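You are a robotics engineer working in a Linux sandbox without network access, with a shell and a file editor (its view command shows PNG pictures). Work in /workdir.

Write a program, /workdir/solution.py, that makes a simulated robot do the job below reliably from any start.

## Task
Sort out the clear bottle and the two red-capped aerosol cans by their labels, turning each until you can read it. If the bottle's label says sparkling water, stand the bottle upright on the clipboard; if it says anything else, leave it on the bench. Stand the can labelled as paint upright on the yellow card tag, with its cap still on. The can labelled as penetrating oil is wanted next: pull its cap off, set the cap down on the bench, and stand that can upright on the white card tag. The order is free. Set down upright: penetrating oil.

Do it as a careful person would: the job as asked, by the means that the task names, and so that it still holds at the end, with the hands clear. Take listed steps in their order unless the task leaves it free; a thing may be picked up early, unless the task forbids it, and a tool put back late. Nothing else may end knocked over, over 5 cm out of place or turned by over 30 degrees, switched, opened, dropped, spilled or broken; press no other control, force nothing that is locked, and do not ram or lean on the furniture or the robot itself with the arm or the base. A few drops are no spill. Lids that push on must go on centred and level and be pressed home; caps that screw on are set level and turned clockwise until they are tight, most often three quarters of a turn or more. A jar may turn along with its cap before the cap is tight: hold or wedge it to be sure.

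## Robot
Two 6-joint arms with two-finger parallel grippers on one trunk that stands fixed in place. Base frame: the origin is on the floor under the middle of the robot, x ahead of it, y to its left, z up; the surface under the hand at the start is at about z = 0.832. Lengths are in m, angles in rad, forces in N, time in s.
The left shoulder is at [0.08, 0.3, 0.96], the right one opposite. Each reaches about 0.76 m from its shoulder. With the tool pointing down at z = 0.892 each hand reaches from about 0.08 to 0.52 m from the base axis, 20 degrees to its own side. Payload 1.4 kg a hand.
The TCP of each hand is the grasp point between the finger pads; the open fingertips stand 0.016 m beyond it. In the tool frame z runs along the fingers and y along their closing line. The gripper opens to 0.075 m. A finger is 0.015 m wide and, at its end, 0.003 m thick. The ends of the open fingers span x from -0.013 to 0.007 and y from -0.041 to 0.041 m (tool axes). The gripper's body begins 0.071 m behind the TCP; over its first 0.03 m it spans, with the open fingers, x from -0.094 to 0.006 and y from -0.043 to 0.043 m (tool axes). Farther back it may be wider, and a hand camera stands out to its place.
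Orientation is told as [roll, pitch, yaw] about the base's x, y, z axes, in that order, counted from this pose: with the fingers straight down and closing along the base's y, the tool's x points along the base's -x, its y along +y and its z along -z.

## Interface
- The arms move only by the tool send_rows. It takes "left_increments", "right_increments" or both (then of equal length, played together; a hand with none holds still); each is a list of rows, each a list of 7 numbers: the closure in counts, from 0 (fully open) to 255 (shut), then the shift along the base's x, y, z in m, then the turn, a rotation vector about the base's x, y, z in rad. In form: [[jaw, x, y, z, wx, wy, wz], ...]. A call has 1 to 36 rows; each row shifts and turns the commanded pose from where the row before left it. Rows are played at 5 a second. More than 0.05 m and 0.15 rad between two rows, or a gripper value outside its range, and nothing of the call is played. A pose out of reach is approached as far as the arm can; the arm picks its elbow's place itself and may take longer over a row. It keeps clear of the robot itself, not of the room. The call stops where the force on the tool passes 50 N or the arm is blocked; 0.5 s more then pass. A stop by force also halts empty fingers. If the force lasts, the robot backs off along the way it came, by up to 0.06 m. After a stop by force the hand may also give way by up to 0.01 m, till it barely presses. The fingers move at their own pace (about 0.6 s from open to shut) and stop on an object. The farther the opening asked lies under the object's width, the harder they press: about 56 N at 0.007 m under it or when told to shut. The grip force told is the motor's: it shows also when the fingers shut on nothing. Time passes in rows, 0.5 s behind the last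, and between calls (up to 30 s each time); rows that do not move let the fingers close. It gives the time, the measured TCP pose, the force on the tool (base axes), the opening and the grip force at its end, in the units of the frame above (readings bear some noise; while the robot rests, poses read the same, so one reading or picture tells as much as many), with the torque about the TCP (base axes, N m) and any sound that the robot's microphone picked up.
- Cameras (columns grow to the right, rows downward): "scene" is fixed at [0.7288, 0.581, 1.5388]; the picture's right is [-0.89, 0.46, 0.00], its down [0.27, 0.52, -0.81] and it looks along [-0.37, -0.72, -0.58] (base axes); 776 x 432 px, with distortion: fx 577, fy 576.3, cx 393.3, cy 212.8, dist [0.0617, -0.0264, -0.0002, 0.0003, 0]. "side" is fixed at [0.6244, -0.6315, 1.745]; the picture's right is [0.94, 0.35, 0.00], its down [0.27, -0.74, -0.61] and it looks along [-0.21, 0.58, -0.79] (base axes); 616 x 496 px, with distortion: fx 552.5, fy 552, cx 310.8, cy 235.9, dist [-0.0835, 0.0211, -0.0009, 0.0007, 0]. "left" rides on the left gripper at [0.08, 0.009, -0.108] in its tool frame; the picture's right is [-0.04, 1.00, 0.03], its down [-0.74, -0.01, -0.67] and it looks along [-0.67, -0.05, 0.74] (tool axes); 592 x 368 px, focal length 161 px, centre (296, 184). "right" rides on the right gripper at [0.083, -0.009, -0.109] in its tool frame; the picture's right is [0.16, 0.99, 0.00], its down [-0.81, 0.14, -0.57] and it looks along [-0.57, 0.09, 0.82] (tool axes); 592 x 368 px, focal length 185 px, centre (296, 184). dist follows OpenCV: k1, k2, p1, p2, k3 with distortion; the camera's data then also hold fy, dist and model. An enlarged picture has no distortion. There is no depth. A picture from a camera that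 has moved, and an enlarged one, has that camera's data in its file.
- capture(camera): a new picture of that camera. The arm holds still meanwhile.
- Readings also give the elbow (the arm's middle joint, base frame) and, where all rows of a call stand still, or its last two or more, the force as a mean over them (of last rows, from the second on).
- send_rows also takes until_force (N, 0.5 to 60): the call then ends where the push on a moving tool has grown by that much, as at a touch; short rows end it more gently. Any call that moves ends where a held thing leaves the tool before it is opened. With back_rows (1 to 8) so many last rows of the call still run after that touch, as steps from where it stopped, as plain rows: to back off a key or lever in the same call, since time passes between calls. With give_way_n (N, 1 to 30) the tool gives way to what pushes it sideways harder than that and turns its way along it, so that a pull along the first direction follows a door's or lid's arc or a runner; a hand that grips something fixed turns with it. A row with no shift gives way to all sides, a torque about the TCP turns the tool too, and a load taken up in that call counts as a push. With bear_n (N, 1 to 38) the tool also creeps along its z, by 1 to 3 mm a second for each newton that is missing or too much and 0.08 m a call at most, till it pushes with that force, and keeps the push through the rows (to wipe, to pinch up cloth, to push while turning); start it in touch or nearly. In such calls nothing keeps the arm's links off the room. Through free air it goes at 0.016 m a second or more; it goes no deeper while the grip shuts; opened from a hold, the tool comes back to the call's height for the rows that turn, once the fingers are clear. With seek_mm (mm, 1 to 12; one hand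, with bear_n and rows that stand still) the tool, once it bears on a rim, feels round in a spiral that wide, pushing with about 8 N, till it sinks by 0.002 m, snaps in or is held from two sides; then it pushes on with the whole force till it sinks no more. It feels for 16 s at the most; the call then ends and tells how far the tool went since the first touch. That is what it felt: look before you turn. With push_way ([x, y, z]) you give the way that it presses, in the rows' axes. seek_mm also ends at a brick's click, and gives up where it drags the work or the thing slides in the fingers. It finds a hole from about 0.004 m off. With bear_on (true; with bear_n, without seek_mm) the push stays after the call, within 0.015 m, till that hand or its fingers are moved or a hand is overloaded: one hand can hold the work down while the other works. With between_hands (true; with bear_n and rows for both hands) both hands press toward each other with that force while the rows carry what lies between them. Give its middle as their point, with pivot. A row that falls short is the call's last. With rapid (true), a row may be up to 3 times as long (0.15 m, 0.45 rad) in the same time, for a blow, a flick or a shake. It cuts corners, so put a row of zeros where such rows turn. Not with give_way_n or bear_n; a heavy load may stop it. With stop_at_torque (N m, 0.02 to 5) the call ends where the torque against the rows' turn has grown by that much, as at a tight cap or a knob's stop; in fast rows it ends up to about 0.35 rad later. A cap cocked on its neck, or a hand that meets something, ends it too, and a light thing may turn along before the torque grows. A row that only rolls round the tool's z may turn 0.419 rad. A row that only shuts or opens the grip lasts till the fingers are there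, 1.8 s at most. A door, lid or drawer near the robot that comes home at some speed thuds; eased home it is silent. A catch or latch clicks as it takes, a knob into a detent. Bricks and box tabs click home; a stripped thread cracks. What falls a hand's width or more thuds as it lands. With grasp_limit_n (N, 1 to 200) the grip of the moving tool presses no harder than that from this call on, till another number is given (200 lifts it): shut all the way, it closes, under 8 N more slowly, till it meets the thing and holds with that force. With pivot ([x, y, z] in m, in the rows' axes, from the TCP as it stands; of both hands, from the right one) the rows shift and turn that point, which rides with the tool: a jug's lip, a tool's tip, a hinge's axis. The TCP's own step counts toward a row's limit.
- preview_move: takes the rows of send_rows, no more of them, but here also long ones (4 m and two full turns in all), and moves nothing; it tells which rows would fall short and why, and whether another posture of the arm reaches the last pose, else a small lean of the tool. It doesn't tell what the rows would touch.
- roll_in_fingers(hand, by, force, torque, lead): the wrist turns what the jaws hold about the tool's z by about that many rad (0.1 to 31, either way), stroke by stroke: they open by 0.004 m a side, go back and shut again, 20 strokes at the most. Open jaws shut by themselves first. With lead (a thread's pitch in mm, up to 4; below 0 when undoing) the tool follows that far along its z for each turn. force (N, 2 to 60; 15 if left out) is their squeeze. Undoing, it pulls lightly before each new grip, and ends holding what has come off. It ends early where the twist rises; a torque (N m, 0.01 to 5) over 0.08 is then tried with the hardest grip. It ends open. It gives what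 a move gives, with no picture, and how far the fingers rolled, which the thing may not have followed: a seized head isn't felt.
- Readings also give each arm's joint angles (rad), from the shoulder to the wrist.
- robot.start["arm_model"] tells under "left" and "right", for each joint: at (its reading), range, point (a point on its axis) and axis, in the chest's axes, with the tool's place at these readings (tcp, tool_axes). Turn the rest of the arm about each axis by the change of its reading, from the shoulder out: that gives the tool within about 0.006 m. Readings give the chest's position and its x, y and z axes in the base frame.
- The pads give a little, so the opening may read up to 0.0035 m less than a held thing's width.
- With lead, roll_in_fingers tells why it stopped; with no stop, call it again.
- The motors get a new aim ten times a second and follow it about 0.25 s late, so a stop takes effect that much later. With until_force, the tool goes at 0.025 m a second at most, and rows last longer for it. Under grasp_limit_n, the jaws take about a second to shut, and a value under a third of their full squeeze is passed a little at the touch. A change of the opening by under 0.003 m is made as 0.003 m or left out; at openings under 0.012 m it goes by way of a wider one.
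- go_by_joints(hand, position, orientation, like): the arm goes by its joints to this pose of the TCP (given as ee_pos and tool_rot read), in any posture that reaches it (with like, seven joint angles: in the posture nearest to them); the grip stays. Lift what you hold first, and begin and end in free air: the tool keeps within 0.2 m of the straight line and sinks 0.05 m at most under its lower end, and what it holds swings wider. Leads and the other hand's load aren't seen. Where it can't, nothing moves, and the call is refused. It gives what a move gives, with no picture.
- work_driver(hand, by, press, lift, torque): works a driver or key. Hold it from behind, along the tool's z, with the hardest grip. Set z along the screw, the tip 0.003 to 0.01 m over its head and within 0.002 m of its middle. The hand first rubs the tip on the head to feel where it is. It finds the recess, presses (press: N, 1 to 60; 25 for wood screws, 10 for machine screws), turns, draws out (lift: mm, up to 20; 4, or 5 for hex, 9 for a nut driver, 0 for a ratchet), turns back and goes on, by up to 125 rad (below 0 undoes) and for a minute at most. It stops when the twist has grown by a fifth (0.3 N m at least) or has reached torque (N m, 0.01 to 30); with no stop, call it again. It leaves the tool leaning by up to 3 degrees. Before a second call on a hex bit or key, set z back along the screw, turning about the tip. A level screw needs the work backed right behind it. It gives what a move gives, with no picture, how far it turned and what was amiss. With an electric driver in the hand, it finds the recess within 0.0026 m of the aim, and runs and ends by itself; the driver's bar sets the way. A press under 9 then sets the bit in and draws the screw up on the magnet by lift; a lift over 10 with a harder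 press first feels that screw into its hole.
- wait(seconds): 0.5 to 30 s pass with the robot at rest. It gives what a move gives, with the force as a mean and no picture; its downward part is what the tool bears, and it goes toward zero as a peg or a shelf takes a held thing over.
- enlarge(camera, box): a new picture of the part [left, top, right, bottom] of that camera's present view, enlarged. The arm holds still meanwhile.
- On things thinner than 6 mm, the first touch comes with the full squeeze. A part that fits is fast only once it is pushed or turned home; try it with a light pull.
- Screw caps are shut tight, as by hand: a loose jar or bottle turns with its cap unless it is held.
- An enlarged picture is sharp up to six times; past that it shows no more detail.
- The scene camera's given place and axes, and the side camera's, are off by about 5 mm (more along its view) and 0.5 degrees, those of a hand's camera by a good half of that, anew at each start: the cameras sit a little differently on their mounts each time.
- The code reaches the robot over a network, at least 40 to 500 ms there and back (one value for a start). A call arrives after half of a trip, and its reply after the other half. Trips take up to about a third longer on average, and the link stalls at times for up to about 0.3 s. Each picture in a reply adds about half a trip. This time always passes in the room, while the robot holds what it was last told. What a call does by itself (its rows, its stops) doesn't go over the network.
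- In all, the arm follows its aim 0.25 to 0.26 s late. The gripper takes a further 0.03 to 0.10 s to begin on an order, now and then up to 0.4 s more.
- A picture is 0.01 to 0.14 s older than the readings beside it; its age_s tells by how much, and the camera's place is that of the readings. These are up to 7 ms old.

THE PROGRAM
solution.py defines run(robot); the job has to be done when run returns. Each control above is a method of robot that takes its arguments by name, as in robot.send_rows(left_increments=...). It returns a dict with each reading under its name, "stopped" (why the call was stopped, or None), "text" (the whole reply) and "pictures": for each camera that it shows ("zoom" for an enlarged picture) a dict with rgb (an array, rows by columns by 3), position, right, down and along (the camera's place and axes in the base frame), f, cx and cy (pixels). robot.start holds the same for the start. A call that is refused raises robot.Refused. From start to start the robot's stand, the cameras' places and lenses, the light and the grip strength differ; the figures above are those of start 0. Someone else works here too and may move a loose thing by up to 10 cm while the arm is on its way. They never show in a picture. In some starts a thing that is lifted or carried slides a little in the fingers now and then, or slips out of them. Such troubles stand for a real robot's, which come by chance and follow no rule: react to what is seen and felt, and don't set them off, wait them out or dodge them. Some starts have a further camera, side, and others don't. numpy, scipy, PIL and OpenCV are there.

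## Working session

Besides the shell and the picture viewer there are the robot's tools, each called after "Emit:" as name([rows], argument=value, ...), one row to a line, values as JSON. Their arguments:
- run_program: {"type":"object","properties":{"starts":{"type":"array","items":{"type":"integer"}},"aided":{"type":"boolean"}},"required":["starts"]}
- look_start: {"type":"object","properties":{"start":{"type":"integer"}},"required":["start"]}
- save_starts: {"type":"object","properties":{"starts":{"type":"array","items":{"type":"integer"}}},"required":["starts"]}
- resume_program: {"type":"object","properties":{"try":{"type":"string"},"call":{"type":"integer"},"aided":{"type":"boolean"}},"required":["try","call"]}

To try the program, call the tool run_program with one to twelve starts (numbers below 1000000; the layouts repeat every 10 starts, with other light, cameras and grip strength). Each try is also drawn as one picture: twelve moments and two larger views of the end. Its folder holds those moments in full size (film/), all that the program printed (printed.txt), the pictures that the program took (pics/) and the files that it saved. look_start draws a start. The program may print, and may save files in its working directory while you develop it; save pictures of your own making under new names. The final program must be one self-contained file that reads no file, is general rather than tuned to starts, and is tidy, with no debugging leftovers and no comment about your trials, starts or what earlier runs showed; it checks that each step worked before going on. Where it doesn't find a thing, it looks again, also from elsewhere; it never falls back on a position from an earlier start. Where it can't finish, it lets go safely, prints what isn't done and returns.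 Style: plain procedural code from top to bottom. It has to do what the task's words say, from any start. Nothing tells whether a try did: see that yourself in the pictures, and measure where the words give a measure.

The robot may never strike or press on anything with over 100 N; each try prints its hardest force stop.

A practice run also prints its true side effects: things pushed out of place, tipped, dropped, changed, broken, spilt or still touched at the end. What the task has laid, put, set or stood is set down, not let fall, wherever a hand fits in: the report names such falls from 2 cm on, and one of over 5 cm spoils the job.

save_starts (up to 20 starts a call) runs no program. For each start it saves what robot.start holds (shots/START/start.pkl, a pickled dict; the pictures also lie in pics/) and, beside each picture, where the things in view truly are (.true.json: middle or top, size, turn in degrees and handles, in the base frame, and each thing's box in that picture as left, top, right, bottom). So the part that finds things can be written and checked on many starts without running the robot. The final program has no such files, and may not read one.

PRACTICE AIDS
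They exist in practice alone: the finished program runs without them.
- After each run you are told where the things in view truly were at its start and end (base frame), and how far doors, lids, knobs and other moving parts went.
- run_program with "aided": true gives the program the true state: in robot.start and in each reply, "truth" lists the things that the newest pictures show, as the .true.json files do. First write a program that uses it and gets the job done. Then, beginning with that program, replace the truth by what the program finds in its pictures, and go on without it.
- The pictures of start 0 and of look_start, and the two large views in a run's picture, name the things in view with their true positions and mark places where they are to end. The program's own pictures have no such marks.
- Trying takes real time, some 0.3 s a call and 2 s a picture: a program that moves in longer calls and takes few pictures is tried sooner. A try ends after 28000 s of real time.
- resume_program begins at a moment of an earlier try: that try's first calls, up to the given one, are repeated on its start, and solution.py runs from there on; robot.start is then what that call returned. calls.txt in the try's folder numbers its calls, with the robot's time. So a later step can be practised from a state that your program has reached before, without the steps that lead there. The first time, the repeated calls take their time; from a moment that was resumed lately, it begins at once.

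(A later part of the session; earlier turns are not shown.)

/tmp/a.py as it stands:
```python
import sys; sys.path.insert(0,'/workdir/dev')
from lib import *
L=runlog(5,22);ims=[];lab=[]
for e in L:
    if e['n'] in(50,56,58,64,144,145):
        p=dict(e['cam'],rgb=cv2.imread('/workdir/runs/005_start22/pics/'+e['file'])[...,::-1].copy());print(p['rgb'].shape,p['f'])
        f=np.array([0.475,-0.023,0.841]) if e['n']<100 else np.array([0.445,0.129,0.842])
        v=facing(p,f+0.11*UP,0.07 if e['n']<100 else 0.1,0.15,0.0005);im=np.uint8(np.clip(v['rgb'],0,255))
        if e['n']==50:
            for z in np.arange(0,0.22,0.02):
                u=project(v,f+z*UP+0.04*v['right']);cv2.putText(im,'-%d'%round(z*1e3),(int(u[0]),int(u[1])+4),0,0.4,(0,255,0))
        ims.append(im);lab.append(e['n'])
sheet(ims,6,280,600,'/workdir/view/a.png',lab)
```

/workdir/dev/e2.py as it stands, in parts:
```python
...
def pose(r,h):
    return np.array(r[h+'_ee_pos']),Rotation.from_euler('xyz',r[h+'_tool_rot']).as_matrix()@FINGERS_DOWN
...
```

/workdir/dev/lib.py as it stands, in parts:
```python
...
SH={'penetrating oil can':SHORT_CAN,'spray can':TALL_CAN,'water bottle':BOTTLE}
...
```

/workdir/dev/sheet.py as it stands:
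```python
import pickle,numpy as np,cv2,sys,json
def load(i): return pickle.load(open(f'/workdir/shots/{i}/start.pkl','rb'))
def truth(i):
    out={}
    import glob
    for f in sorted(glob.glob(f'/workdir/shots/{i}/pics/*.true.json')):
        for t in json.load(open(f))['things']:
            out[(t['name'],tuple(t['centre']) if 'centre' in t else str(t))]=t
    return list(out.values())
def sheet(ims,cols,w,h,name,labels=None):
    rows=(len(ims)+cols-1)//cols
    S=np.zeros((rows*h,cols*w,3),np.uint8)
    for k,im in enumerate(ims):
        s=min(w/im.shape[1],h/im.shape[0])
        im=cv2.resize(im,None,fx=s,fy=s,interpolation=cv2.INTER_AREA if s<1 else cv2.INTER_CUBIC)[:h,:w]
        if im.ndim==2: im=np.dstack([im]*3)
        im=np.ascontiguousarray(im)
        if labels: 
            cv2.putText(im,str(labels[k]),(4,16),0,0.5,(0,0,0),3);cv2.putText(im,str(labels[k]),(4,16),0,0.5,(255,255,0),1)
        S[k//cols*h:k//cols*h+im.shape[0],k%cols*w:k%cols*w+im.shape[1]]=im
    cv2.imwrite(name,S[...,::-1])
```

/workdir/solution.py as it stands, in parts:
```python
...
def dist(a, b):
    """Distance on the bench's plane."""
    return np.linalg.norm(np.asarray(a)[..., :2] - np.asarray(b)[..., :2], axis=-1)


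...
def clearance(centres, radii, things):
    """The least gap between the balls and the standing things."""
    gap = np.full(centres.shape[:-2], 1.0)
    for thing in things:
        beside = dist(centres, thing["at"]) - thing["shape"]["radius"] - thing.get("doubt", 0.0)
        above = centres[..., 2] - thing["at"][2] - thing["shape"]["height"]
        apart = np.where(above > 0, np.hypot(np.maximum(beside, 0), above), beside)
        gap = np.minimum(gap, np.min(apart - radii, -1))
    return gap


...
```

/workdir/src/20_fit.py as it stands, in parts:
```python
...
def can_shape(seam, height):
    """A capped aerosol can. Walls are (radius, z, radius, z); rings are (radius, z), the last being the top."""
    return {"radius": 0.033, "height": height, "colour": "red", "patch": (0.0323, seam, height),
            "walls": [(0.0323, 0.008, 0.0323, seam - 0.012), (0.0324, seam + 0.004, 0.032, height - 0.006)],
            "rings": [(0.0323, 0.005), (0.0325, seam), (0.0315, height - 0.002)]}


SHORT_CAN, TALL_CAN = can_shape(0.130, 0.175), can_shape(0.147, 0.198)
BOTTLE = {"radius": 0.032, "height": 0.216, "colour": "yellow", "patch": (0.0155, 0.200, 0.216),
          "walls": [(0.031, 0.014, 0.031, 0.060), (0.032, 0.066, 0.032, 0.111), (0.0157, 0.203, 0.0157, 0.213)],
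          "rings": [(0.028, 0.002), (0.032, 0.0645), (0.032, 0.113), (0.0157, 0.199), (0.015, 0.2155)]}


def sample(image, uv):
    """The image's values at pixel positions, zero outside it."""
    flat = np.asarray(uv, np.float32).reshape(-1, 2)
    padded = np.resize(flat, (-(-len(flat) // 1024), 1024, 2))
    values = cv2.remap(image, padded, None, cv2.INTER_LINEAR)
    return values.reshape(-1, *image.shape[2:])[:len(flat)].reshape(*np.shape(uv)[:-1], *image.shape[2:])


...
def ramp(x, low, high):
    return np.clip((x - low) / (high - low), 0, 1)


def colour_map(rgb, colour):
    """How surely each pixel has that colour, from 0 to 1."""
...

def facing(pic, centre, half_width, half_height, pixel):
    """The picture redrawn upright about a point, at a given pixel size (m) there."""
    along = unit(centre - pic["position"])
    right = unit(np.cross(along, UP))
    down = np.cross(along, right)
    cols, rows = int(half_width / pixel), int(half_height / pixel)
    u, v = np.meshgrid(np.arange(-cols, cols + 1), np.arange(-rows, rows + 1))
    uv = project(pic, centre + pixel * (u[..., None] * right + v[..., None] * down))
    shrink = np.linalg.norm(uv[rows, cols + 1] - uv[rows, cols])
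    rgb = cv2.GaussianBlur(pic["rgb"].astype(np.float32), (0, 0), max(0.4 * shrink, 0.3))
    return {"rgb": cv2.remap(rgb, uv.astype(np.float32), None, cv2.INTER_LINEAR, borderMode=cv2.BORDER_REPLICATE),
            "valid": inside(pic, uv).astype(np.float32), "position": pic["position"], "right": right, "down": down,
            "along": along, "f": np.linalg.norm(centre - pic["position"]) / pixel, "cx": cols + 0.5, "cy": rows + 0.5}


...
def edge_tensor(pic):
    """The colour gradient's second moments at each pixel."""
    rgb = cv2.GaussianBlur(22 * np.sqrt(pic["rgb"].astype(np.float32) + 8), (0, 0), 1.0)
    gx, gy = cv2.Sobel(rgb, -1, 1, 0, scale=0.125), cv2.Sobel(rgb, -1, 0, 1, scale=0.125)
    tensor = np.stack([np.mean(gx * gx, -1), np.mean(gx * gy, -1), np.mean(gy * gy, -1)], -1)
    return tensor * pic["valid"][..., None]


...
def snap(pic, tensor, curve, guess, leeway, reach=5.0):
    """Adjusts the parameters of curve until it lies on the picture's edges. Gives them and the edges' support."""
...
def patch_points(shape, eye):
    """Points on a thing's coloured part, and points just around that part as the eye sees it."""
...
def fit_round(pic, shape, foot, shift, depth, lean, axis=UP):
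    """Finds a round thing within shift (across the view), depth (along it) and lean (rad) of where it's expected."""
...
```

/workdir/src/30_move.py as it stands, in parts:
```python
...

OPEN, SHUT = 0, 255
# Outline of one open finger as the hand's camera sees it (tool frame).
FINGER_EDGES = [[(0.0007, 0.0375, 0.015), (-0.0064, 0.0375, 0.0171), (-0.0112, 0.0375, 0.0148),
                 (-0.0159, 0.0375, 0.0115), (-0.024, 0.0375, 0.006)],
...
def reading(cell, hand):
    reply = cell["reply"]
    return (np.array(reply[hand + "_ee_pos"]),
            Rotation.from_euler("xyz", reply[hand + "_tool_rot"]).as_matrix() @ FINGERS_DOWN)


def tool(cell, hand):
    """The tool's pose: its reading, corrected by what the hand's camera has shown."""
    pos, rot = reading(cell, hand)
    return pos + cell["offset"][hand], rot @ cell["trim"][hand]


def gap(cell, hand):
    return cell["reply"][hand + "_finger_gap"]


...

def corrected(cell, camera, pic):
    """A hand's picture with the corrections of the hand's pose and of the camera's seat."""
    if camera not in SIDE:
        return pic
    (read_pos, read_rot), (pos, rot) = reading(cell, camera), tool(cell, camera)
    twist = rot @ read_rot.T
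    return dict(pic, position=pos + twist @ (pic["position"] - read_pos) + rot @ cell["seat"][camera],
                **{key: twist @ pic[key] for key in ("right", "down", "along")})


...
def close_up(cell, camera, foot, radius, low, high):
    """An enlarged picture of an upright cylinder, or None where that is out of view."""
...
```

View /workdir/view/a.png

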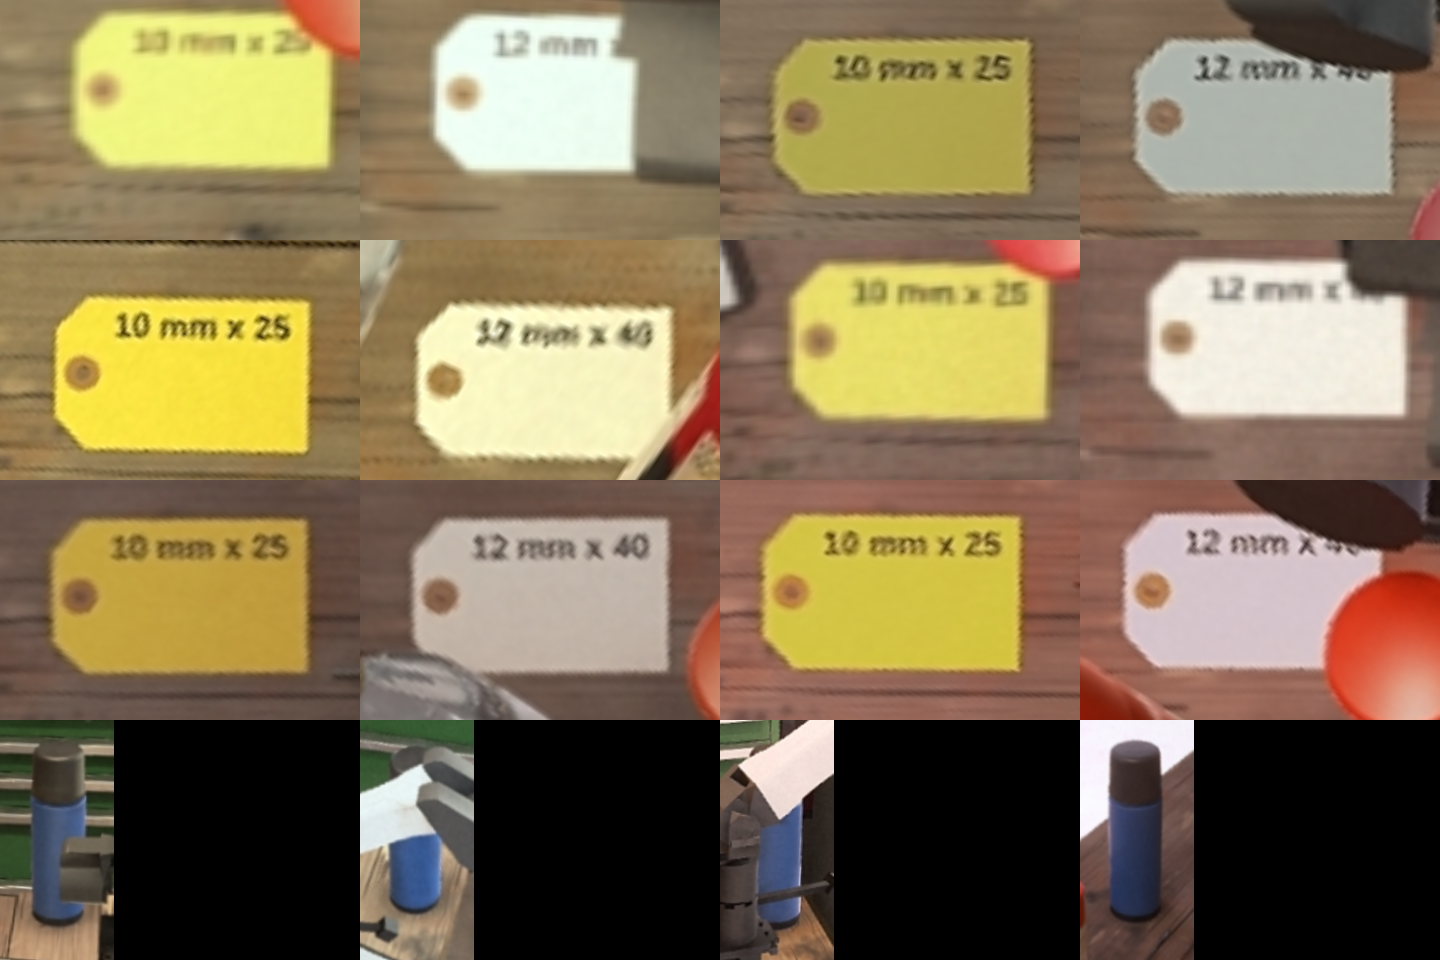

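```bash
cd /workdir && ls runs/005_start22/pics | grep png | tr '\n' ' '; du -sh runs; df -h /workdir | tail -1
```

```text
000_left.png 000_right.png 000_scene.png 000_side.png 003_left.png 007_right.png 011_zoom.png 013_zoom.png 016_zoom.png 018_zoom.png 020_zoom.png 021_scene.png 025_scene.png 026_zoom.png 031_scene.png 032_zoom.png 048_scene.png 054_scene.png 058_zoom.png 060_zoom.png 062_zoom.png 065_zoom.png 067_zoom.png 068_scene.png 072_scene.png 073_zoom.png 078_scene.png 079_zoom.png 084_scene.png 090_scene.png 093_zoom.png 096_zoom.png 098_zoom.png 100_zoom.png 103_zoom.png 119_scene.png 122_zoom.png 125_zoom.png 127_zoom.png 129_zoom.png 131_zoom.png 138_zoom.png 141_zoom.png 143_zoom.png 145_zoom.png 147_zoom.png 148_zoom.png 149_zoom.png 166_zoom.png 167_zoom.png 168_left.png 169_right.png 186_scene.png 187_zoom.png 188_zoom.png 198_scene.png 199_zoom.png 200_zoom.png 201_zoom.png 202_zoom.png 295M	runs
/dev/vda        252G  1.8G   80G   3% /
```

```bash
cd /workdir/dev && cat >> lib.py <<'E'
import functools,os
@functools.lru_cache(None)
def picfiles(n,s): return sorted([f for f in glob.glob(f'/workdir/runs/{n:03d}_start{s}/pics/*.png') if not os.path.basename(f).startswith('000_')],key=lambda f:int(os.path.basename(f).split('_')[0]))
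def getpic(n,s,e): return dict(e['cam'],rgb=cv2.imread(picfiles(n,s)[e['pic']-1])[...,::-1].copy())
E
sed -i "s#p=dict(e\['cam'\],rgb=.*copy());#p=getpic(5,22,e);#" /tmp/a.py && rm ../view/a.png; python3 /tmp/a.py
```

```text
(368, 592, 3) 255.1
(368, 592, 3) 194.8
(368, 592, 3) 194.8
(368, 592, 3) 194.8
(436, 776, 3) 1237.2
(500, 616, 3) 1556.0
```

View /workdir/view/a.png

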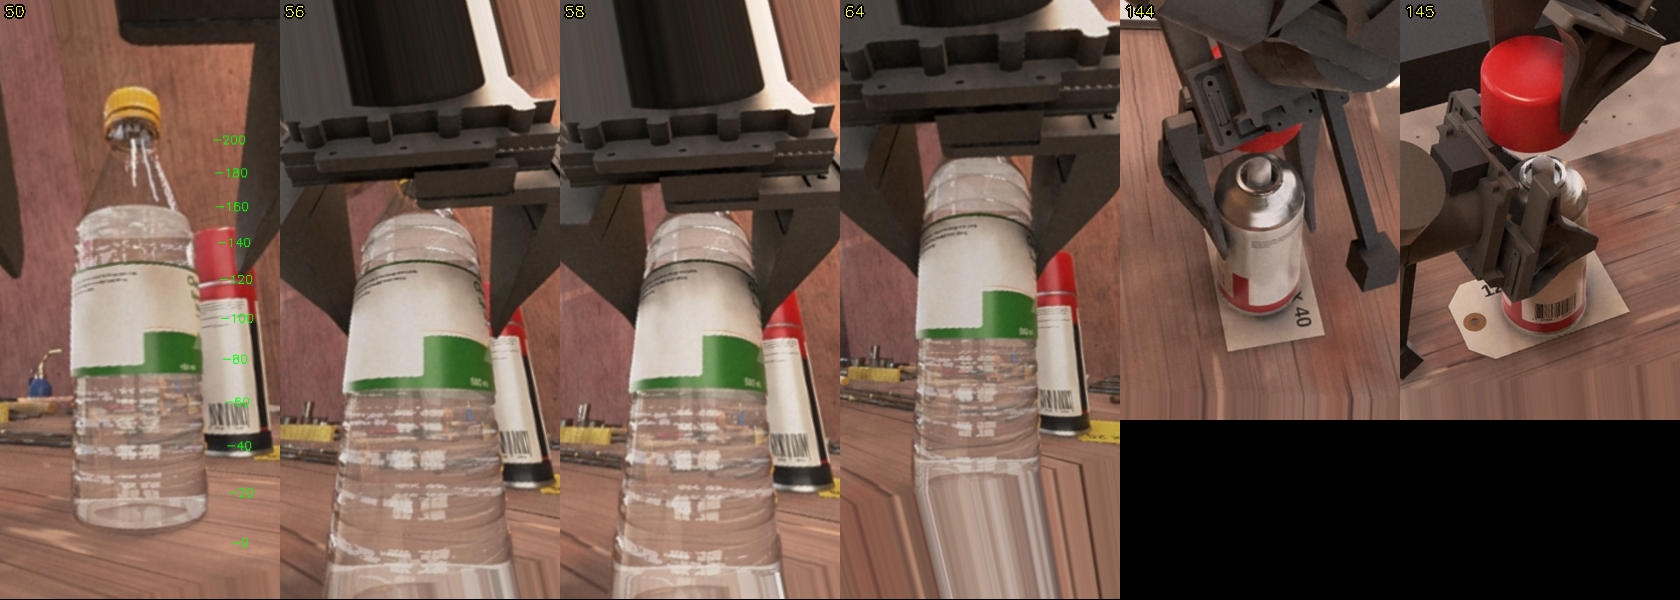

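```bash
cd /workdir && cat > src/10_geom.py <<'E'
import cv2
import numpy as np
from PIL import Image, ImageDraw, ImageFont
from scipy.spatial.transform import Rotation

SIDE = {"left": 1.0, "right": -1.0}
UP = np.array([0.0, 0.0, 1.0])
FINGERS_DOWN = np.diag([-1.0, 1.0, -1.0])

# The arm: place of the first joint, link lengths (m), the forearm's kink (rad), joints two to six (N m / rad).
MOUNT_X, MOUNT_Y, SHOULDER_OUT, SHOULDER_Z = 0.06, 0.3, 0.02, 0.96
UPPER_ARM, FOREARM, WRIST_LINK, HAND_LENGTH, TCP_OFFSET, KINK = 0.264, 0.2522, 0.0741, 0.1661, 0.0442, 0.24
JOINT_STIFFNESS = (80, 80, 10, 10, 10)
STAND_FRONT, STAND_TOP = 0.16, 0.9
# Balls (x, y, z, radius in the tool frame) that cover the open hand and, last, its camera.
HAND_BALLS = np.array(
    [[x, s * y, z, r] for s in (1, -1) for x, y, z, r in (
        (-0.003, 0.039, 0.010, 0.008), (-0.010, 0.040, -0.012, 0.013), (-0.012, 0.044, -0.038, 0.016),
        (-0.006, 0.050, -0.063, 0.015), (-0.045, 0.046, -0.060, 0.018), (-0.085, 0.046, -0.065, 0.013),
        (-0.020, 0.025, -0.090, 0.026), (-0.070, 0.025, -0.090, 0.026))]
    + [[-0.044, 0, -0.125, 0.035], [-0.044, 0, -0.166, 0.042], [0.03, 0, -0.112, 0.015], [0.085, 0, -0.114, 0.025]])


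# ---------------------------------------------------------------- geometry
# A pose is [x, y, z, heading, dip]: the fingers point along heading, dip below the horizon and close level.

def unit(v):
    return v / np.maximum(np.linalg.norm(v, axis=-1, keepdims=True), 1e-12)


def dist(a, b):
    """Distance on the bench's plane."""
    return np.linalg.norm(np.asarray(a)[..., :2] - np.asarray(b)[..., :2], axis=-1)


def ahead(heading):
    heading = np.asarray(heading, float)
    return np.stack([np.cos(heading), np.sin(heading), 0 * heading], -1)


def bearing(v):
    return np.arctan2(v[..., 1], v[..., 0])


def wrap(angle):
    return (angle + np.pi) % (2 * np.pi) - np.pi


def turned(rotvec):
    return Rotation.from_rotvec(rotvec).as_matrix()


def turn_between(rot_from, rot_to):
    return Rotation.from_matrix(rot_to @ rot_from.T).as_rotvec()


def pose_at(pos, heading, dip):
    return np.stack(np.broadcast_arrays(*np.moveaxis(np.asarray(pos, float), -1, 0), heading, dip), -1)


def shifted(pose, back=0.0, up=0.0):
    return pose + pose_at(np.asarray(up)[..., None] * UP - back * ahead(pose[..., 3]), 0, 0)


def axes_of(pose):
    way = ahead(pose[..., 3])
    along = way * np.cos(pose[..., 4:]) - UP * np.sin(pose[..., 4:])
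    across = np.cross(UP, way)
    return np.stack([np.cross(across, along), across, along], -1)


def mount(hand):
    return np.array([MOUNT_X, SIDE[hand] * MOUNT_Y, SHOULDER_Z])


def skeleton(hand, pos, rot):
    """For tool poses: the angle left to the nearest joint limit, and point and axis of joints two to six."""
    along = rot[..., 2]
    wrist = pos - TCP_OFFSET * rot[..., 0] - HAND_LENGTH * along
    out = ahead(bearing(wrist - mount(hand)))
    across = np.cross(UP, out)
    sideways = np.sum(along * across, -1)
    link = unit(along - sideways[..., None] * across)
    knuckle = wrist - WRIST_LINK * link
    shoulder = mount(hand) + SHOULDER_OUT * out
    far, high = np.sum((knuckle - shoulder) * out, -1), knuckle[..., 2] - SHOULDER_Z
    span = np.hypot(far, high)
    bend = np.arccos(np.clip((span ** 2 - UPPER_ARM ** 2 - FOREARM ** 2) / (2 * UPPER_ARM * FOREARM), -1, 1))
    lean = np.arctan2(far, high) - np.arctan2(FOREARM * np.sin(bend), UPPER_ARM + FOREARM * np.cos(bend))
    nod = wrap(np.arctan2(np.sum(link * out, -1), link[..., 2]) - lean - bend - KINK)
    crown = np.cross(link, across)
    roll = np.arccos(np.clip(-np.sum(crown * rot[..., 0], -1), -1, 1))
    slack = np.min([bend - 0.35, 3.05 - KINK - bend, lean + 1.2, 1.53 - np.abs(nod), 2.05 - roll,
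                    1.4 - np.abs(np.arcsin(np.clip(sideways, -1, 1))), 1.5 - np.abs(bearing(out))], axis=0)
    elbow = shoulder + UPPER_ARM * (np.sin(lean)[..., None] * out + np.cos(lean)[..., None] * UP)
    return slack, [(shoulder, across), (elbow, across), (knuckle, across), (wrist, crown), (wrist, along)]


def posture(hand, poses):
    """For poses: the angle left to the nearest joint limit, and centres and radii of balls round hand and forearm."""
    pos, rot = poses[..., :3], axes_of(poses)
    slack, (_, (elbow, _), (knuckle, _), (wrist, crown), _) = skeleton(hand, pos, rot)
    arm = np.stack([wrist + 0.06 * crown] + [knuckle + t * (elbow - knuckle) for t in (0, 0.25, 0.5, 0.75, 1)], -2)
    centres = np.concatenate([pos[..., None, :] + HAND_BALLS[:, :3] @ np.swapaxes(rot, -1, -2), arm], -2)
    return slack, centres, np.r_[HAND_BALLS[:, 3], 0.042, 0.052, 0.045, 0.045, 0.045, 0.065]


def strained(hand, pos, rot, load):
    """The aim at which the soft joints hold the tool at pos and rot while it bears a downward load (N)."""
    aim = pos
    for (point, axis), stiffness in zip(skeleton(hand, pos, rot)[1][::-1], JOINT_STIFFNESS[::-1]):
        turn = turned(axis * (axis @ np.cross(pos - point, load * UP)) / stiffness)
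        aim, rot = point + turn @ (aim - point), turn @ rot
    return aim, rot


def clearance(centres, radii, things):
    """The least gap between the balls and the standing things."""
    least = np.full(centres.shape[:-2], 1.0)
    for thing in things:
        beside = dist(centres, thing["at"]) - thing["shape"]["radius"]
        above = centres[..., 2] - thing["at"][2] - thing["shape"]["height"]
        apart = np.where(above > 0, np.hypot(np.maximum(beside, 0), above), beside)
        least = np.minimum(least, np.min(apart - radii, -1))
    return least


def project(pic, points):
    ray = np.asarray(points, float) - pic["position"]
    depth = np.maximum(ray @ pic["along"], 1e-3)
    x, y = ray @ pic["right"] / depth, ray @ pic["down"] / depth
    if "dist" in pic:
        k1, k2, p1, p2, k3 = pic["dist"]
        r2 = np.minimum(x * x + y * y, 1.5)
        gain = 1 + r2 * (k1 + r2 * (k2 + r2 * k3))
        x, y = (x * gain + 2 * p1 * x * y + p2 * (r2 + 2 * x * x),
                y * gain + 2 * p2 * x * y + p1 * (r2 + 2 * y * y))
    return np.stack([pic["cx"] - 0.5 + pic["f"] * x, pic["cy"] - 0.5 + pic.get("fy", pic["f"]) * y], -1)
E
python3 - <<'E'
import re
p='/workdir/src/20_fit.py';s=open(p).read()
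s=s.replace('''def facing(pic, centre, half_width, half_height, pixel):
    """The picture redrawn upright about a point, at a given pixel size (m) there."""
    along = unit(centre - pic["position"])''','''def facing(pic, centre, half_width, half_height, pixel, eye=None):
    """The picture redrawn upright on the plane through centre that faces the eye, at a given pixel size (m)."""
    eye = pic["position"] if eye is None else eye
    along = unit(centre - eye)''')
s=s.replace('''"position": pic["position"], "right": right, "down": down,
            "along": along, "f": np.linalg.norm(centre - pic["position"]) / pixel,''','''"position": eye, "right": right, "down": down,
            "along": along, "f": np.linalg.norm(centre - eye) / pixel,''')
s=s.replace('''(0.0157, 0.199), (0.015, 0.2155)]}
''','''(0.0157, 0.199), (0.015, 0.2155)]}
FLASK = {"radius": 0.045, "height": 0.265, "colour": "blue", "patch": (0.038, 0.01, 0.18),
         "walls": [(0.038, 0.012, 0.038, 0.175), (0.036, 0.195, 0.034, 0.255)],
         "rings": [(0.038, 0.008), (0.037, 0.187), (0.032, 0.263)]}
''')
open(p,'w').write(s)
p='/workdir/src/30_move.py';s=open(p).read()
a=s.index('def gap(');b=s.index('def corrected(')
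s=s[:a]+'''def pose_of(cell, hand):
    pos, rot = tool(cell, hand)
    return pose_at(pos, bearing(np.cross(rot[:, 1], UP)), np.arctan2(-rot[2, 2], -rot[2, 0]))


def gap(cell, hand):
    return cell["reply"][hand + "_finger_gap"]


def play(cell, rows, **options):
    """Plays rows of shifts and turns, given by hand. A call that is stopped raises RuntimeError."""
    cell["reply"] = cell["robot"].send_rows(**options, **{
        hand + "_increments": [[cell["jaw"][hand], *map(float, row)] for row in rows[hand]] for hand in rows})
    if cell["reply"]["stopped"]:
        raise RuntimeError(cell["reply"]["stopped"])


def rows_to(cell, hand, pose, load, speed):
    """Rows for a straight, softly begun and ended move (None: stay), at whose end the arm allows for that load."""
    pos, rot = reading(cell, hand)
    shift = turn = np.zeros(3)
    if pose is not None:
        shift, turn = pose[:3] - cell["offset"][hand] - pos, turn_between(rot @ cell["trim"][hand], axes_of(pose))
    borne, cell["load"][hand] = cell["load"][hand], load
    seconds = max(np.linalg.norm(shift) / speed, 0.3 * np.linalg.norm(turn) / speed, abs(load - borne) / 6)
    count = min(int(5 * seconds) + 2, 36)
    shares = np.r_[0, np.arange(0.5, count - 1), count - 1] / (count - 1)
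    aims = [strained(hand, pos + s * shift, turned(s * turn) @ rot, borne + s * (load - borne)) for s in shares]
    return [np.r_[b[0] - a[0], turn_between(a[1], b[1])] for a, b in zip(aims, aims[1:])]


def move(cell, hand, pose, speed=0.15):
    play(cell, {hand: rows_to(cell, hand, pose, cell["load"][hand], speed)})


def bear(cell, **loads):
    """The named hands take up these downward loads (N; below 0 they press down) where they stand."""
    rows = {hand: rows_to(cell, hand, None, load, 0.1) for hand, load in loads.items()}
    count = max(map(len, rows.values()))
    play(cell, {hand: rows[hand] + [np.zeros(6)] * (count - len(rows[hand])) for hand in rows})


def set_jaws(cell, hand, jaw, **options):
    cell["jaw"][hand] = jaw
    play(cell, {hand: np.zeros((4, 6))}, **options)


def overhead(cell, poses, level):
    """The poses at the height where no part of the hand is lower than level above the bench."""
    lowest = np.min(axes_of(poses)[..., 2, :] @ HAND_BALLS[:, :3].T - HAND_BALLS[:, 3], -1)
    return shifted(poses, up=cell["bench"] + level - lowest - poses[..., 2])


def standing(cell, *but):
    return [thing for thing in cell["things"] if thing["at"] is not None and all(thing is not b for b in but)]


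def travel(cell, hand, pose):
    """Takes the hand up, across above all that stands on the bench, and down to a pose."""
    ends = np.array([pose_of(cell, hand), pose])
    for level in (CROSSING, CROSSING + 0.06):
        high = np.maximum(overhead(cell, ends, level), ends)
        if clearance(*posture(hand, np.linspace(*high, 20))[1:], standing(cell)).min() > 0.025:
            break
    if high[0, 2] > ends[0, 2] + 0.01:
        move(cell, hand, high[0])
    move(cell, hand, high[1], 0.18)
    if high[1, 2] > pose[2]:
        move(cell, hand, pose, 0.12)


def park(cell, hand):
    travel(cell, hand, np.array([0.24, 0.27 * SIDE[hand], cell["bench"] + 0.29, -0.25 * SIDE[hand], 0.9]))


'''+s[b:]
s=s.replace('OPEN, SHUT = 0, 255\n','OPEN, SHUT = 0, 255\nCROSSING = 0.25\n')
open(p,'w').write(s)
E
cat > src/40_survey.py <<'E'


# ---------------------------------------------------------------- finding things and places

# Flat places: half length and width of the card or paper, how far these may vary, and the surface's height.
TAG = {"half": (0.0635, 0.038), "spread": 0.002, "top": 0.001, "within": 0.012}
SHEET = {"half": (0.142, 0.103), "spread": 0.02, "top": 0.005, "within": 0.03}


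def colour_peaks(pic, shape, bench):
    """Spots on the bench where a thing of that shape would explain the colour seen, best first."""
    x, y = np.meshgrid(np.arange(0.24, 0.8, 0.007), np.arange(-0.65, 0.65, 0.007))
    feet = np.stack([x, y, bench + 0 * x], -1)
    colour = colour_map(pic["rgb"], shape["colour"])
    on, around = [sample(colour, project(pic, feet[..., None, :] + part)).mean(-1)
                  for part in patch_points(shape, pic["position"] - feet)]
    score = cv2.GaussianBlur(on - 0.7 * around, (0, 0), 0.5)
    peaks = (score >= cv2.dilate(score, np.ones((15, 15)))) & (score > 0.33)
    return feet[peaks][np.argsort(-score[peaks])]


def measure(cell, camera, shapes, spot, shift, depth, lean=0.13):
    """The fit of the shape that a close-up of the spot shows, or None where none of them stands out."""
    pic = close_up(cell, camera, spot, 0.03 + shift, -shift, max(shape["height"] for shape in shapes) + shift / 2)
    if pic is None:
        return None
    fits = sorted((dict(fit_round(pic, shape, spot, shift, depth, lean if camera in SIDE else 0.015), shape=shape)
                   for shape in shapes), key=lambda fit: -fit["score"])
    print("fit", camera, [(f["shape"]["height"], round(f["score"], 2), round(float(f["colour"]), 2), round(float(f["seen"]), 2)) for f in fits], np.round((fits[0]["foot"] - spot) * 1e3), np.round(np.degrees(fits[0]["axis"][:2]), 1))  # DEV
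    cell.setdefault("fits", []).append((camera, spot, fits))  # DEV
    needed = max([fits[0]["shape"]["sure"]] + [fit["score"] + 0.03 for fit in fits[1:]])
    return fits[0] if fits[0]["score"] >= needed else None


def level_hand(cell, hand, fit, surface):
    """Corrects the hand's tilt and height by a thing that its camera sees upright on a surface. Gives its foot."""
    pos, rot = tool(cell, hand)
    righting = turned(np.cross(fit["axis"], UP))
    foot = pos + righting @ (fit["foot"] - pos)
    cell["trim"][hand] = cell["trim"][hand] @ rot.T @ righting @ rot
    cell["offset"][hand] = cell["offset"][hand] + (surface - foot[2]) * UP
    return np.r_[foot[:2], surface]


def foot_at_height(eye, fit, height):
    """A fit's foot, slid along the line of sight to a known height."""
    ray = fit["foot"] + fit["axis"] * fit["shape"]["height"] / 2 - eye
    return np.r_[eye[:2] + ray[:2] * (height + fit["shape"]["height"] / 2 - eye[2]) / ray[2], height]


def find_standing(cell, camera, wide, thing, others):
    """The thing as this camera finds it, or None. It's sought where it was, then wherever its colour shows."""
    shapes = thing["shapes"]
    spots = list(colour_peaks(corrected(cell, camera, wide), shapes[0], cell["bench"])[:5])
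    if thing["at"] is not None:
        spots = [thing["at"]] + [spot for spot in spots if 0.025 < dist(spot, thing["at"]) < thing["stray"]]
    spots = [spot for spot in spots if all(dist(spot, other["at"]) > 0.055 for other in others)]
    for spot in spots[:3]:
        fit = measure(cell, camera, shapes, spot, *((0.05, 0.1) if camera in SIDE else (0.035, 0.05)))
        if fit and fit["colour"] > 0.15 and all(dist(fit["foot"], other["at"]) > 0.055 for other in others):
            foot = (level_hand(cell, camera, fit, cell["bench"]) if camera in SIDE
                    else foot_at_height(wide["position"], fit, cell["bench"]))
            return {"at": foot, "shape": fit["shape"], "shapes": [fit["shape"]]}
    return None


def top_view(pic, bench, things):
    """The bench as seen from above, without what the things hide, and where it shows white or yellow paper."""
    centre = np.array([0.55, 0.0, bench])
    view = facing(pic, centre, 0.66, 0.34, 0.002, centre + [-0.01, 0, 50])
    for thing in things:
        rim = thing["at"] + (thing["shape"]["radius"] + 0.004) * ahead(np.arange(0, 6.3, 0.3))
        top = min(thing["shape"]["height"] / (pic["position"][2] - bench), 0.9)
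        shadow = rim + (rim - pic["position"]) * [1, 1, 0] * top / (1 - top)
        cv2.fillConvexPoly(view["valid"], cv2.convexHull(np.int32(np.rint(project(view, np.r_[rim, shadow])))), 0)
    middle = np.s_[20:-85, 80:-80]
    wood = np.median(np.r_[view["rgb"][middle][view["valid"][middle] > 0], [[128, 128, 128]]], 0)
    r, g, b = np.moveaxis(np.log((view["rgb"] + 4) / (wood + 4)), -1, 0)
    papers = {"white": ramp(b, 0.3, 0.55) * ramp(b - g, -0.15, -0.03) * ramp(r, 0, 0.15),
              "yellow": ramp(g, 0.1, 0.3) * ramp(g - b, 0.1, 0.25)}
    return dict(view, **{name: cv2.morphologyEx(np.float32(paper), cv2.MORPH_CLOSE, np.ones((7, 7)))
                         for name, paper in papers.items()})


def find_flat(view, bench, place):
    """The tag or clipboard as a top view shows it, or None."""
    (length, width), spread = place["half"], place["spread"]
    valid, paper = view["valid"][::2, ::2], view[place["colour"]][::2, ::2]
    span = 0.004 * np.arange(-int(375 * (length + spread)) - 3, int(375 * (length + spread)) + 4)
    grid = span[None, :, None] * view["right"] + span[:, None, None] * view["down"]
    turns, scores = np.radians(np.arange(0, 180, 6)), []
    for turn in turns:
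        out = np.maximum(np.abs(grid @ ahead(turn)) - length, np.abs(grid @ ahead(turn + np.pi / 2)) - width)
        core, ring = np.float32(out < -spread / 2), np.float32(np.abs(out - spread - 0.007) < 0.005)
        scores.append(cv2.filter2D(valid * (2 * paper - 1), -1, core / core.sum(), borderType=cv2.BORDER_CONSTANT)
                      + cv2.filter2D(valid * (0.2 - 2.2 * paper), -1, ring / ring.sum()))
    scores, tensor, best = np.array(scores), edge_tensor(view), None
    along, across = [np.linspace(-1, 1, int(half / 0.002)) * (1 - 0.016 / half) for half in (length, width)]
    rim = np.array([(t, s, 0) for s in (1, -1) for t in along] + [(s, t, 1) for s in (1, -1) for t in across])
    for _ in range(3):
        k, row, col = np.unravel_index(np.argmax(scores), scores.shape)
        score = scores[k, row, col]
        scores[:, max(row - 12, 0):row + 13, max(col - 12, 0):col + 13] = -1
        middle = np.array([0.55 - 0.002 * (2 * row + 0.5 - view["cy"]), -0.002 * (2 * col + 0.5 - view["cx"]), bench])

        def curve(q):
            ways = ahead(turns[k] + q[2] + np.array([0, np.pi / 2]))
            return middle + np.r_[q[:2], 0] + (rim[:, :2] * (q[3:] + place["half"])) @ ways, ways[np.int32(rim[:, 2])]

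        q, support = snap(view, tensor, curve, np.zeros(5), [0.03, 0.03, 0.2, spread, spread], 3 + 150 * spread)
        shown = sample(view["valid"], project(view, curve(q)[0]))
        edges = support.sum() / max(shown.sum(), 1)
        least = min(support[rim[:, 2] == side].sum() for side in (0, 1))
        print("flat", place["name"], np.round(middle[:2] + q[:2], 3), "score %.2f edges %.2f least %.1f shown %.2f" % (score, edges, least, shown.mean())) if score > 0.2 else 0  # DEV
        if score > 0.3 and edges > 0.45 and least > 4 and (best is None or score + edges > best["score"]):
            best = {"at": middle + np.r_[q[:2], 0], "turn": turns[k] + q[2], "score": score + edges}
    return best


def scan(cell, camera):
    """What one camera finds of the things and places, by name."""
    wide = cell["robot"].capture(camera=camera)["pictures"][camera]
    seen = {}
    for thing in cell["things"]:
        others = [seen.get(other["name"], other) for other in cell["things"] if other is not thing]
        found = thing["shapes"] and find_standing(cell, camera, wide, thing, [o for o in others if o["at"] is not None])
        if found:
            seen[thing["name"]] = found
    hiding = list(seen.values()) + [thing for thing in standing(cell) if thing["name"] not in seen]
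    view = top_view(corrected(cell, camera, wide), cell["bench"], hiding)
    for place in cell["places"]:
        found = find_flat(view, cell["bench"], place)
        if found:
            seen[place["name"]] = found
    return seen
E
sed -i 's/"patch": (0.0323, seam, height),/"patch": (0.0323, seam, height), "sure": 0.33,/; s/"patch": (0.0155, 0.200, 0.216),/"patch": (0.0155, 0.200, 0.216), "sure": 0.3,/; s/"patch": (0.038, 0.01, 0.18),/"patch": (0.038, 0.01, 0.18), "sure": 0.3,/' src/20_fit.py
cat > dev/t7.py <<'E'
from lib import *
import lib,time
lib.print=lambda *a:LOGS.append(' '.join(map(str,a)))
np.set_printoptions(precision=3)
for i in range(20):
  for c in('scene','side'):
    LOGS=[]
    s=load(i);pic=s['pictures'][c];z=s['right_ee_pos'][2]-0.053;th=[];er=[];rank=[]
    for n,sh in SH.items():
        f=foot(i,n);fit=dict(fit_round(pic,sh,f,0.025,0.02,0.015),shape=sh);at=foot_at_height(pic['position'],fit,z);th.append(dict(at=at,shape=sh));er.append(at-f)
        pk=colour_peaks(pic,sh,z);d=dist(pk,at) if len(pk) else [9];rank.append('%d/%d:%d'%(np.argmin(d),len(pk),min(d)*1e3))
    er=np.median(er,0);t0=time.time();v=top_view(pic,z,th)
    T=truth(i%10)+truth(i%10+10);tags=sorted([t['centre'] for t in T if t['name']=='bundle tag']);o=[]
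    for n,sh,col,p in(('w',TAG,'white',tags[0]),('y',TAG,'yellow',tags[-1]),('c',SHEET,'white',[t['centre'] for t in T if t['name']=='clipboard'][0])):
        r=find_flat(v,z,dict(sh,name=n,colour=col))
        o.append(n+(str(np.int32((r['at']-p-er)[:2]*1e3))+'%.2f'%r['score'] if r else '--'+str([l[7:] for l in LOGS if l[5]==n])))
    print(i,c,rank,*o,len(LOGS))
print(time.time()-t0)
E
cd dev && python3 t7.py
```

```text
0 scene ['1/2:29', '0/2:2', '1/2:7'] w[-2 -3]1.31 y[-3 -4]1.95 c[ 30 -24]1.58 5
0 side ['1/2:25', '0/2:29', '0/6:20'] w[-2  0]1.28 y[-2  0]1.96 c[ 67 -29]1.12 7
1 scene ['1/2:24', '0/2:31', '0/4:17'] w[-1  0]1.18 y[-1 -3]1.93 c[ 3 -3]1.55 7
1 side ['1/2:26', '0/2:1', '0/2:19'] w[-4  0]1.36 y[-1 -1]1.93 c[32 -2]1.70 6
2 scene ['1/2:6', '0/2:4', '0/2:3'] w[-5 -2]1.34 y[-3 -2]1.88 c[ 2 -4]1.60 7
2 side ['0/2:32', '1/2:7', '1/4:17'] w[-2 -1]1.71 y[-1 -2]1.96 c[ 5 -2]1.61 6
3 scene ['0/2:28', '1/2:22', '0/4:17'] w--['[0.454 0.086] score 0.22 edges 0.83 least 4.4 shown 0.32', '[0.197 0.025] score 0.22 edges 0.75 least 3.3 shown 0.40', '[0.195 0.511] score 0.21 edges 0.49 least 4.5 shown 0.39'] y[-2  1]1.92 c[20  4]1.78 7
3 side ['1/2:3', '0/2:3', '1/2:3'] w[-2 -3]1.39 y[ 0 -4]1.57 c[ 58 -11]1.67 6
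4 scene ['0/2:28', '1/2:6', '0/2:7'] w[-4 -5]1.66 y[-2 -5]1.94 c[  1 -15]1.91 7
4 side ['1/2:26', '0/2:19', '0/2:18'] w[-2  0]1.76 y[-6  0]1.93 c[0 2]1.93 5
5 scene ['1/2:4', '0/2:24', '1/2:16'] w[-2 -1]1.92 y[-1 -2]1.93 c[ 3 -1]1.59 7
5 side ['1/2:6', '0/2:17', '0/2:20'] w[-2 -3]1.43 y[-2 -3]1.93 c[-3 -6]1.73 6
6 scene ['1/2:32', '0/2:29', '0/5:21'] w[-1  0]1.69 y[0 0]1.99 c[31 12]1.41 7
6 side ['0/2:40', '1/2:3', '2/4:13'] w[-3 -4]1.37 y[ 0 -3]1.81 c[ 9 -8]1.60 8
7 scene ['1/2:1', '0/2:21', '0/2:22'] w[-3  0]1.86 y[-1 -1]1.91 c[24 -8]1.52 7
7 side ['1/2:20', '0/2:5', '0/3:21'] w--['[ 0.367 -0.388] score 0.21 edges 0.52 least 21.0 shown 1.00', '[ 0.519 -0.255] score 0.21 edges 0.41 least 13.3 shown 1.00'] y[-1  0]1.94 c[ 66 -34]1.18 6
8 scene ['1/3:7', '0/2:3', '1/3:5'] w[-4  0]1.85 y[-4  0]1.96 c[0 5]1.81 7
8 side ['0/2:8', '1/2:5', '0/2:3'] w[-3 -6]1.43 y[-3 -6]1.94 c[12 -6]1.92 6
9 scene ['1/2:6', '0/2:28', '1/3:23'] w[-3  0]1.85 y[-2 -1]1.98 c[1 3]1.81 7
9 side ['1/2:6', '0/2:7', '1/2:15'] w[-2 -3]1.65 y[-5 -1]1.94 c[1 3]1.88 6
10 scene ['1/2:32', '0/2:6', '0/5:16'] w[-1  0]1.79 y[0 0]1.81 c[ 66 -51]1.05 7
10 side ['1/2:6', '0/2:4', '2/3:1'] w[-2 -1]1.68 y[-1 -4]1.64 c[ 6 -9]1.03 7
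11 scene ['1/2:2', '0/2:27', '1/5:19'] w[-2  0]1.48 y[-3  0]1.95 c[4 2]1.51 6
11 side ['0/2:33', '0/2:9', '1/2:20'] w[-2 -1]1.68 y[-2 -2]1.95 c[18 -2]1.54 7
12 scene ['1/2:6', '0/2:7', '0/2:14'] w[-2 -1]1.55 y[-1 -4]1.88 c[ 2 -9]1.66 5
12 side ['1/2:12', '0/2:32', '0/2:25'] w[-3 -3]1.77 y[ 0 -6]1.86 c[ 4 -8]1.84 7
13 scene ['0/2:26', '1/2:3', '0/5:17'] w--['[0.437 0.067] score 0.21 edges 0.85 least 3.8 shown 0.31', '[ 0.496 -0.233] score 0.21 edges 0.38 least 11.4 shown 1.00', '[ 0.686 -0.267] score 0.20 edges 0.46 least 18.1 shown 1.00'] y[-2  2]1.95 c[22  8]1.69 7
13 side ['0/2:2', '0/2:25', '1/2:27'] w[-3 -4]1.26 y[-1 -5]1.94 c[ 29 -18]1.94 5
14 scene ['1/2:38', '0/2:7', '1/2:10'] w[-7 -4]1.39 y[-1 -2]1.96 c[-1 -8]1.86 7
14 side ['1/2:5', '0/2:4', '1/2:2'] w[ 0 -2]1.57 y[-1  0]1.92 c[ 7 -2]1.65 6
15 scene ['1/2:7', '0/2:29', '0/5:13'] w[-2  0]1.90 y[-5 -1]1.94 c[-3  3]1.77 7
15 side ['1/2:29', '0/2:26', '1/2:20'] w--['[0.366 0.115] score 0.81 edges 0.82 least 2.2 shown 0.46', '[0.365 0.162] score 0.20 edges 0.53 least 2.0 shown 0.55'] y[-3 -1]1.89 c[ 2 -4]1.81 6
16 scene ['1/2:35', '0/2:22', '0/5:19'] w[-3 -1]1.78 y[ 0 -2]1.95 c[49 11]1.42 6
16 side ['1/2:5', '0/2:2', '3/5:5'] w[-3 -4]1.28 y[ 0 -5]1.77 c[ 7 -9]1.64 7
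17 scene ['0/2:8', '0/2:4', '0/2:19'] w[-3  0]1.85 y[-2 -3]1.92 c[ 67 -19]1.53 5
17 side ['1/2:5', '0/2:3', '0/4:17'] w[-3  0]1.50 y[-2 -3]1.90 c[29 -8]1.42 7
18 scene ['1/2:2', '0/2:22', '0/2:15'] w[-2 -3]1.88 y[-3 -3]1.94 c[ 2 -1]1.93 6
18 side ['1/2:0', '0/2:38', '0/3:13'] w[-3 -1]1.51 y[-5 -1]1.94 c[-1  3]2.02 5
19 scene ['1/2:4', '0/2:0', '1/2:15'] w[-3 -1]1.85 y[-3  0]1.91 c[4 3]1.69 7
19 side ['0/2:21', '0/2:1', '1/5:10'] w[-1  0]1.62 y[-4  1]1.94 c[ 3 10]1.42 7
0.5777928829193115
```

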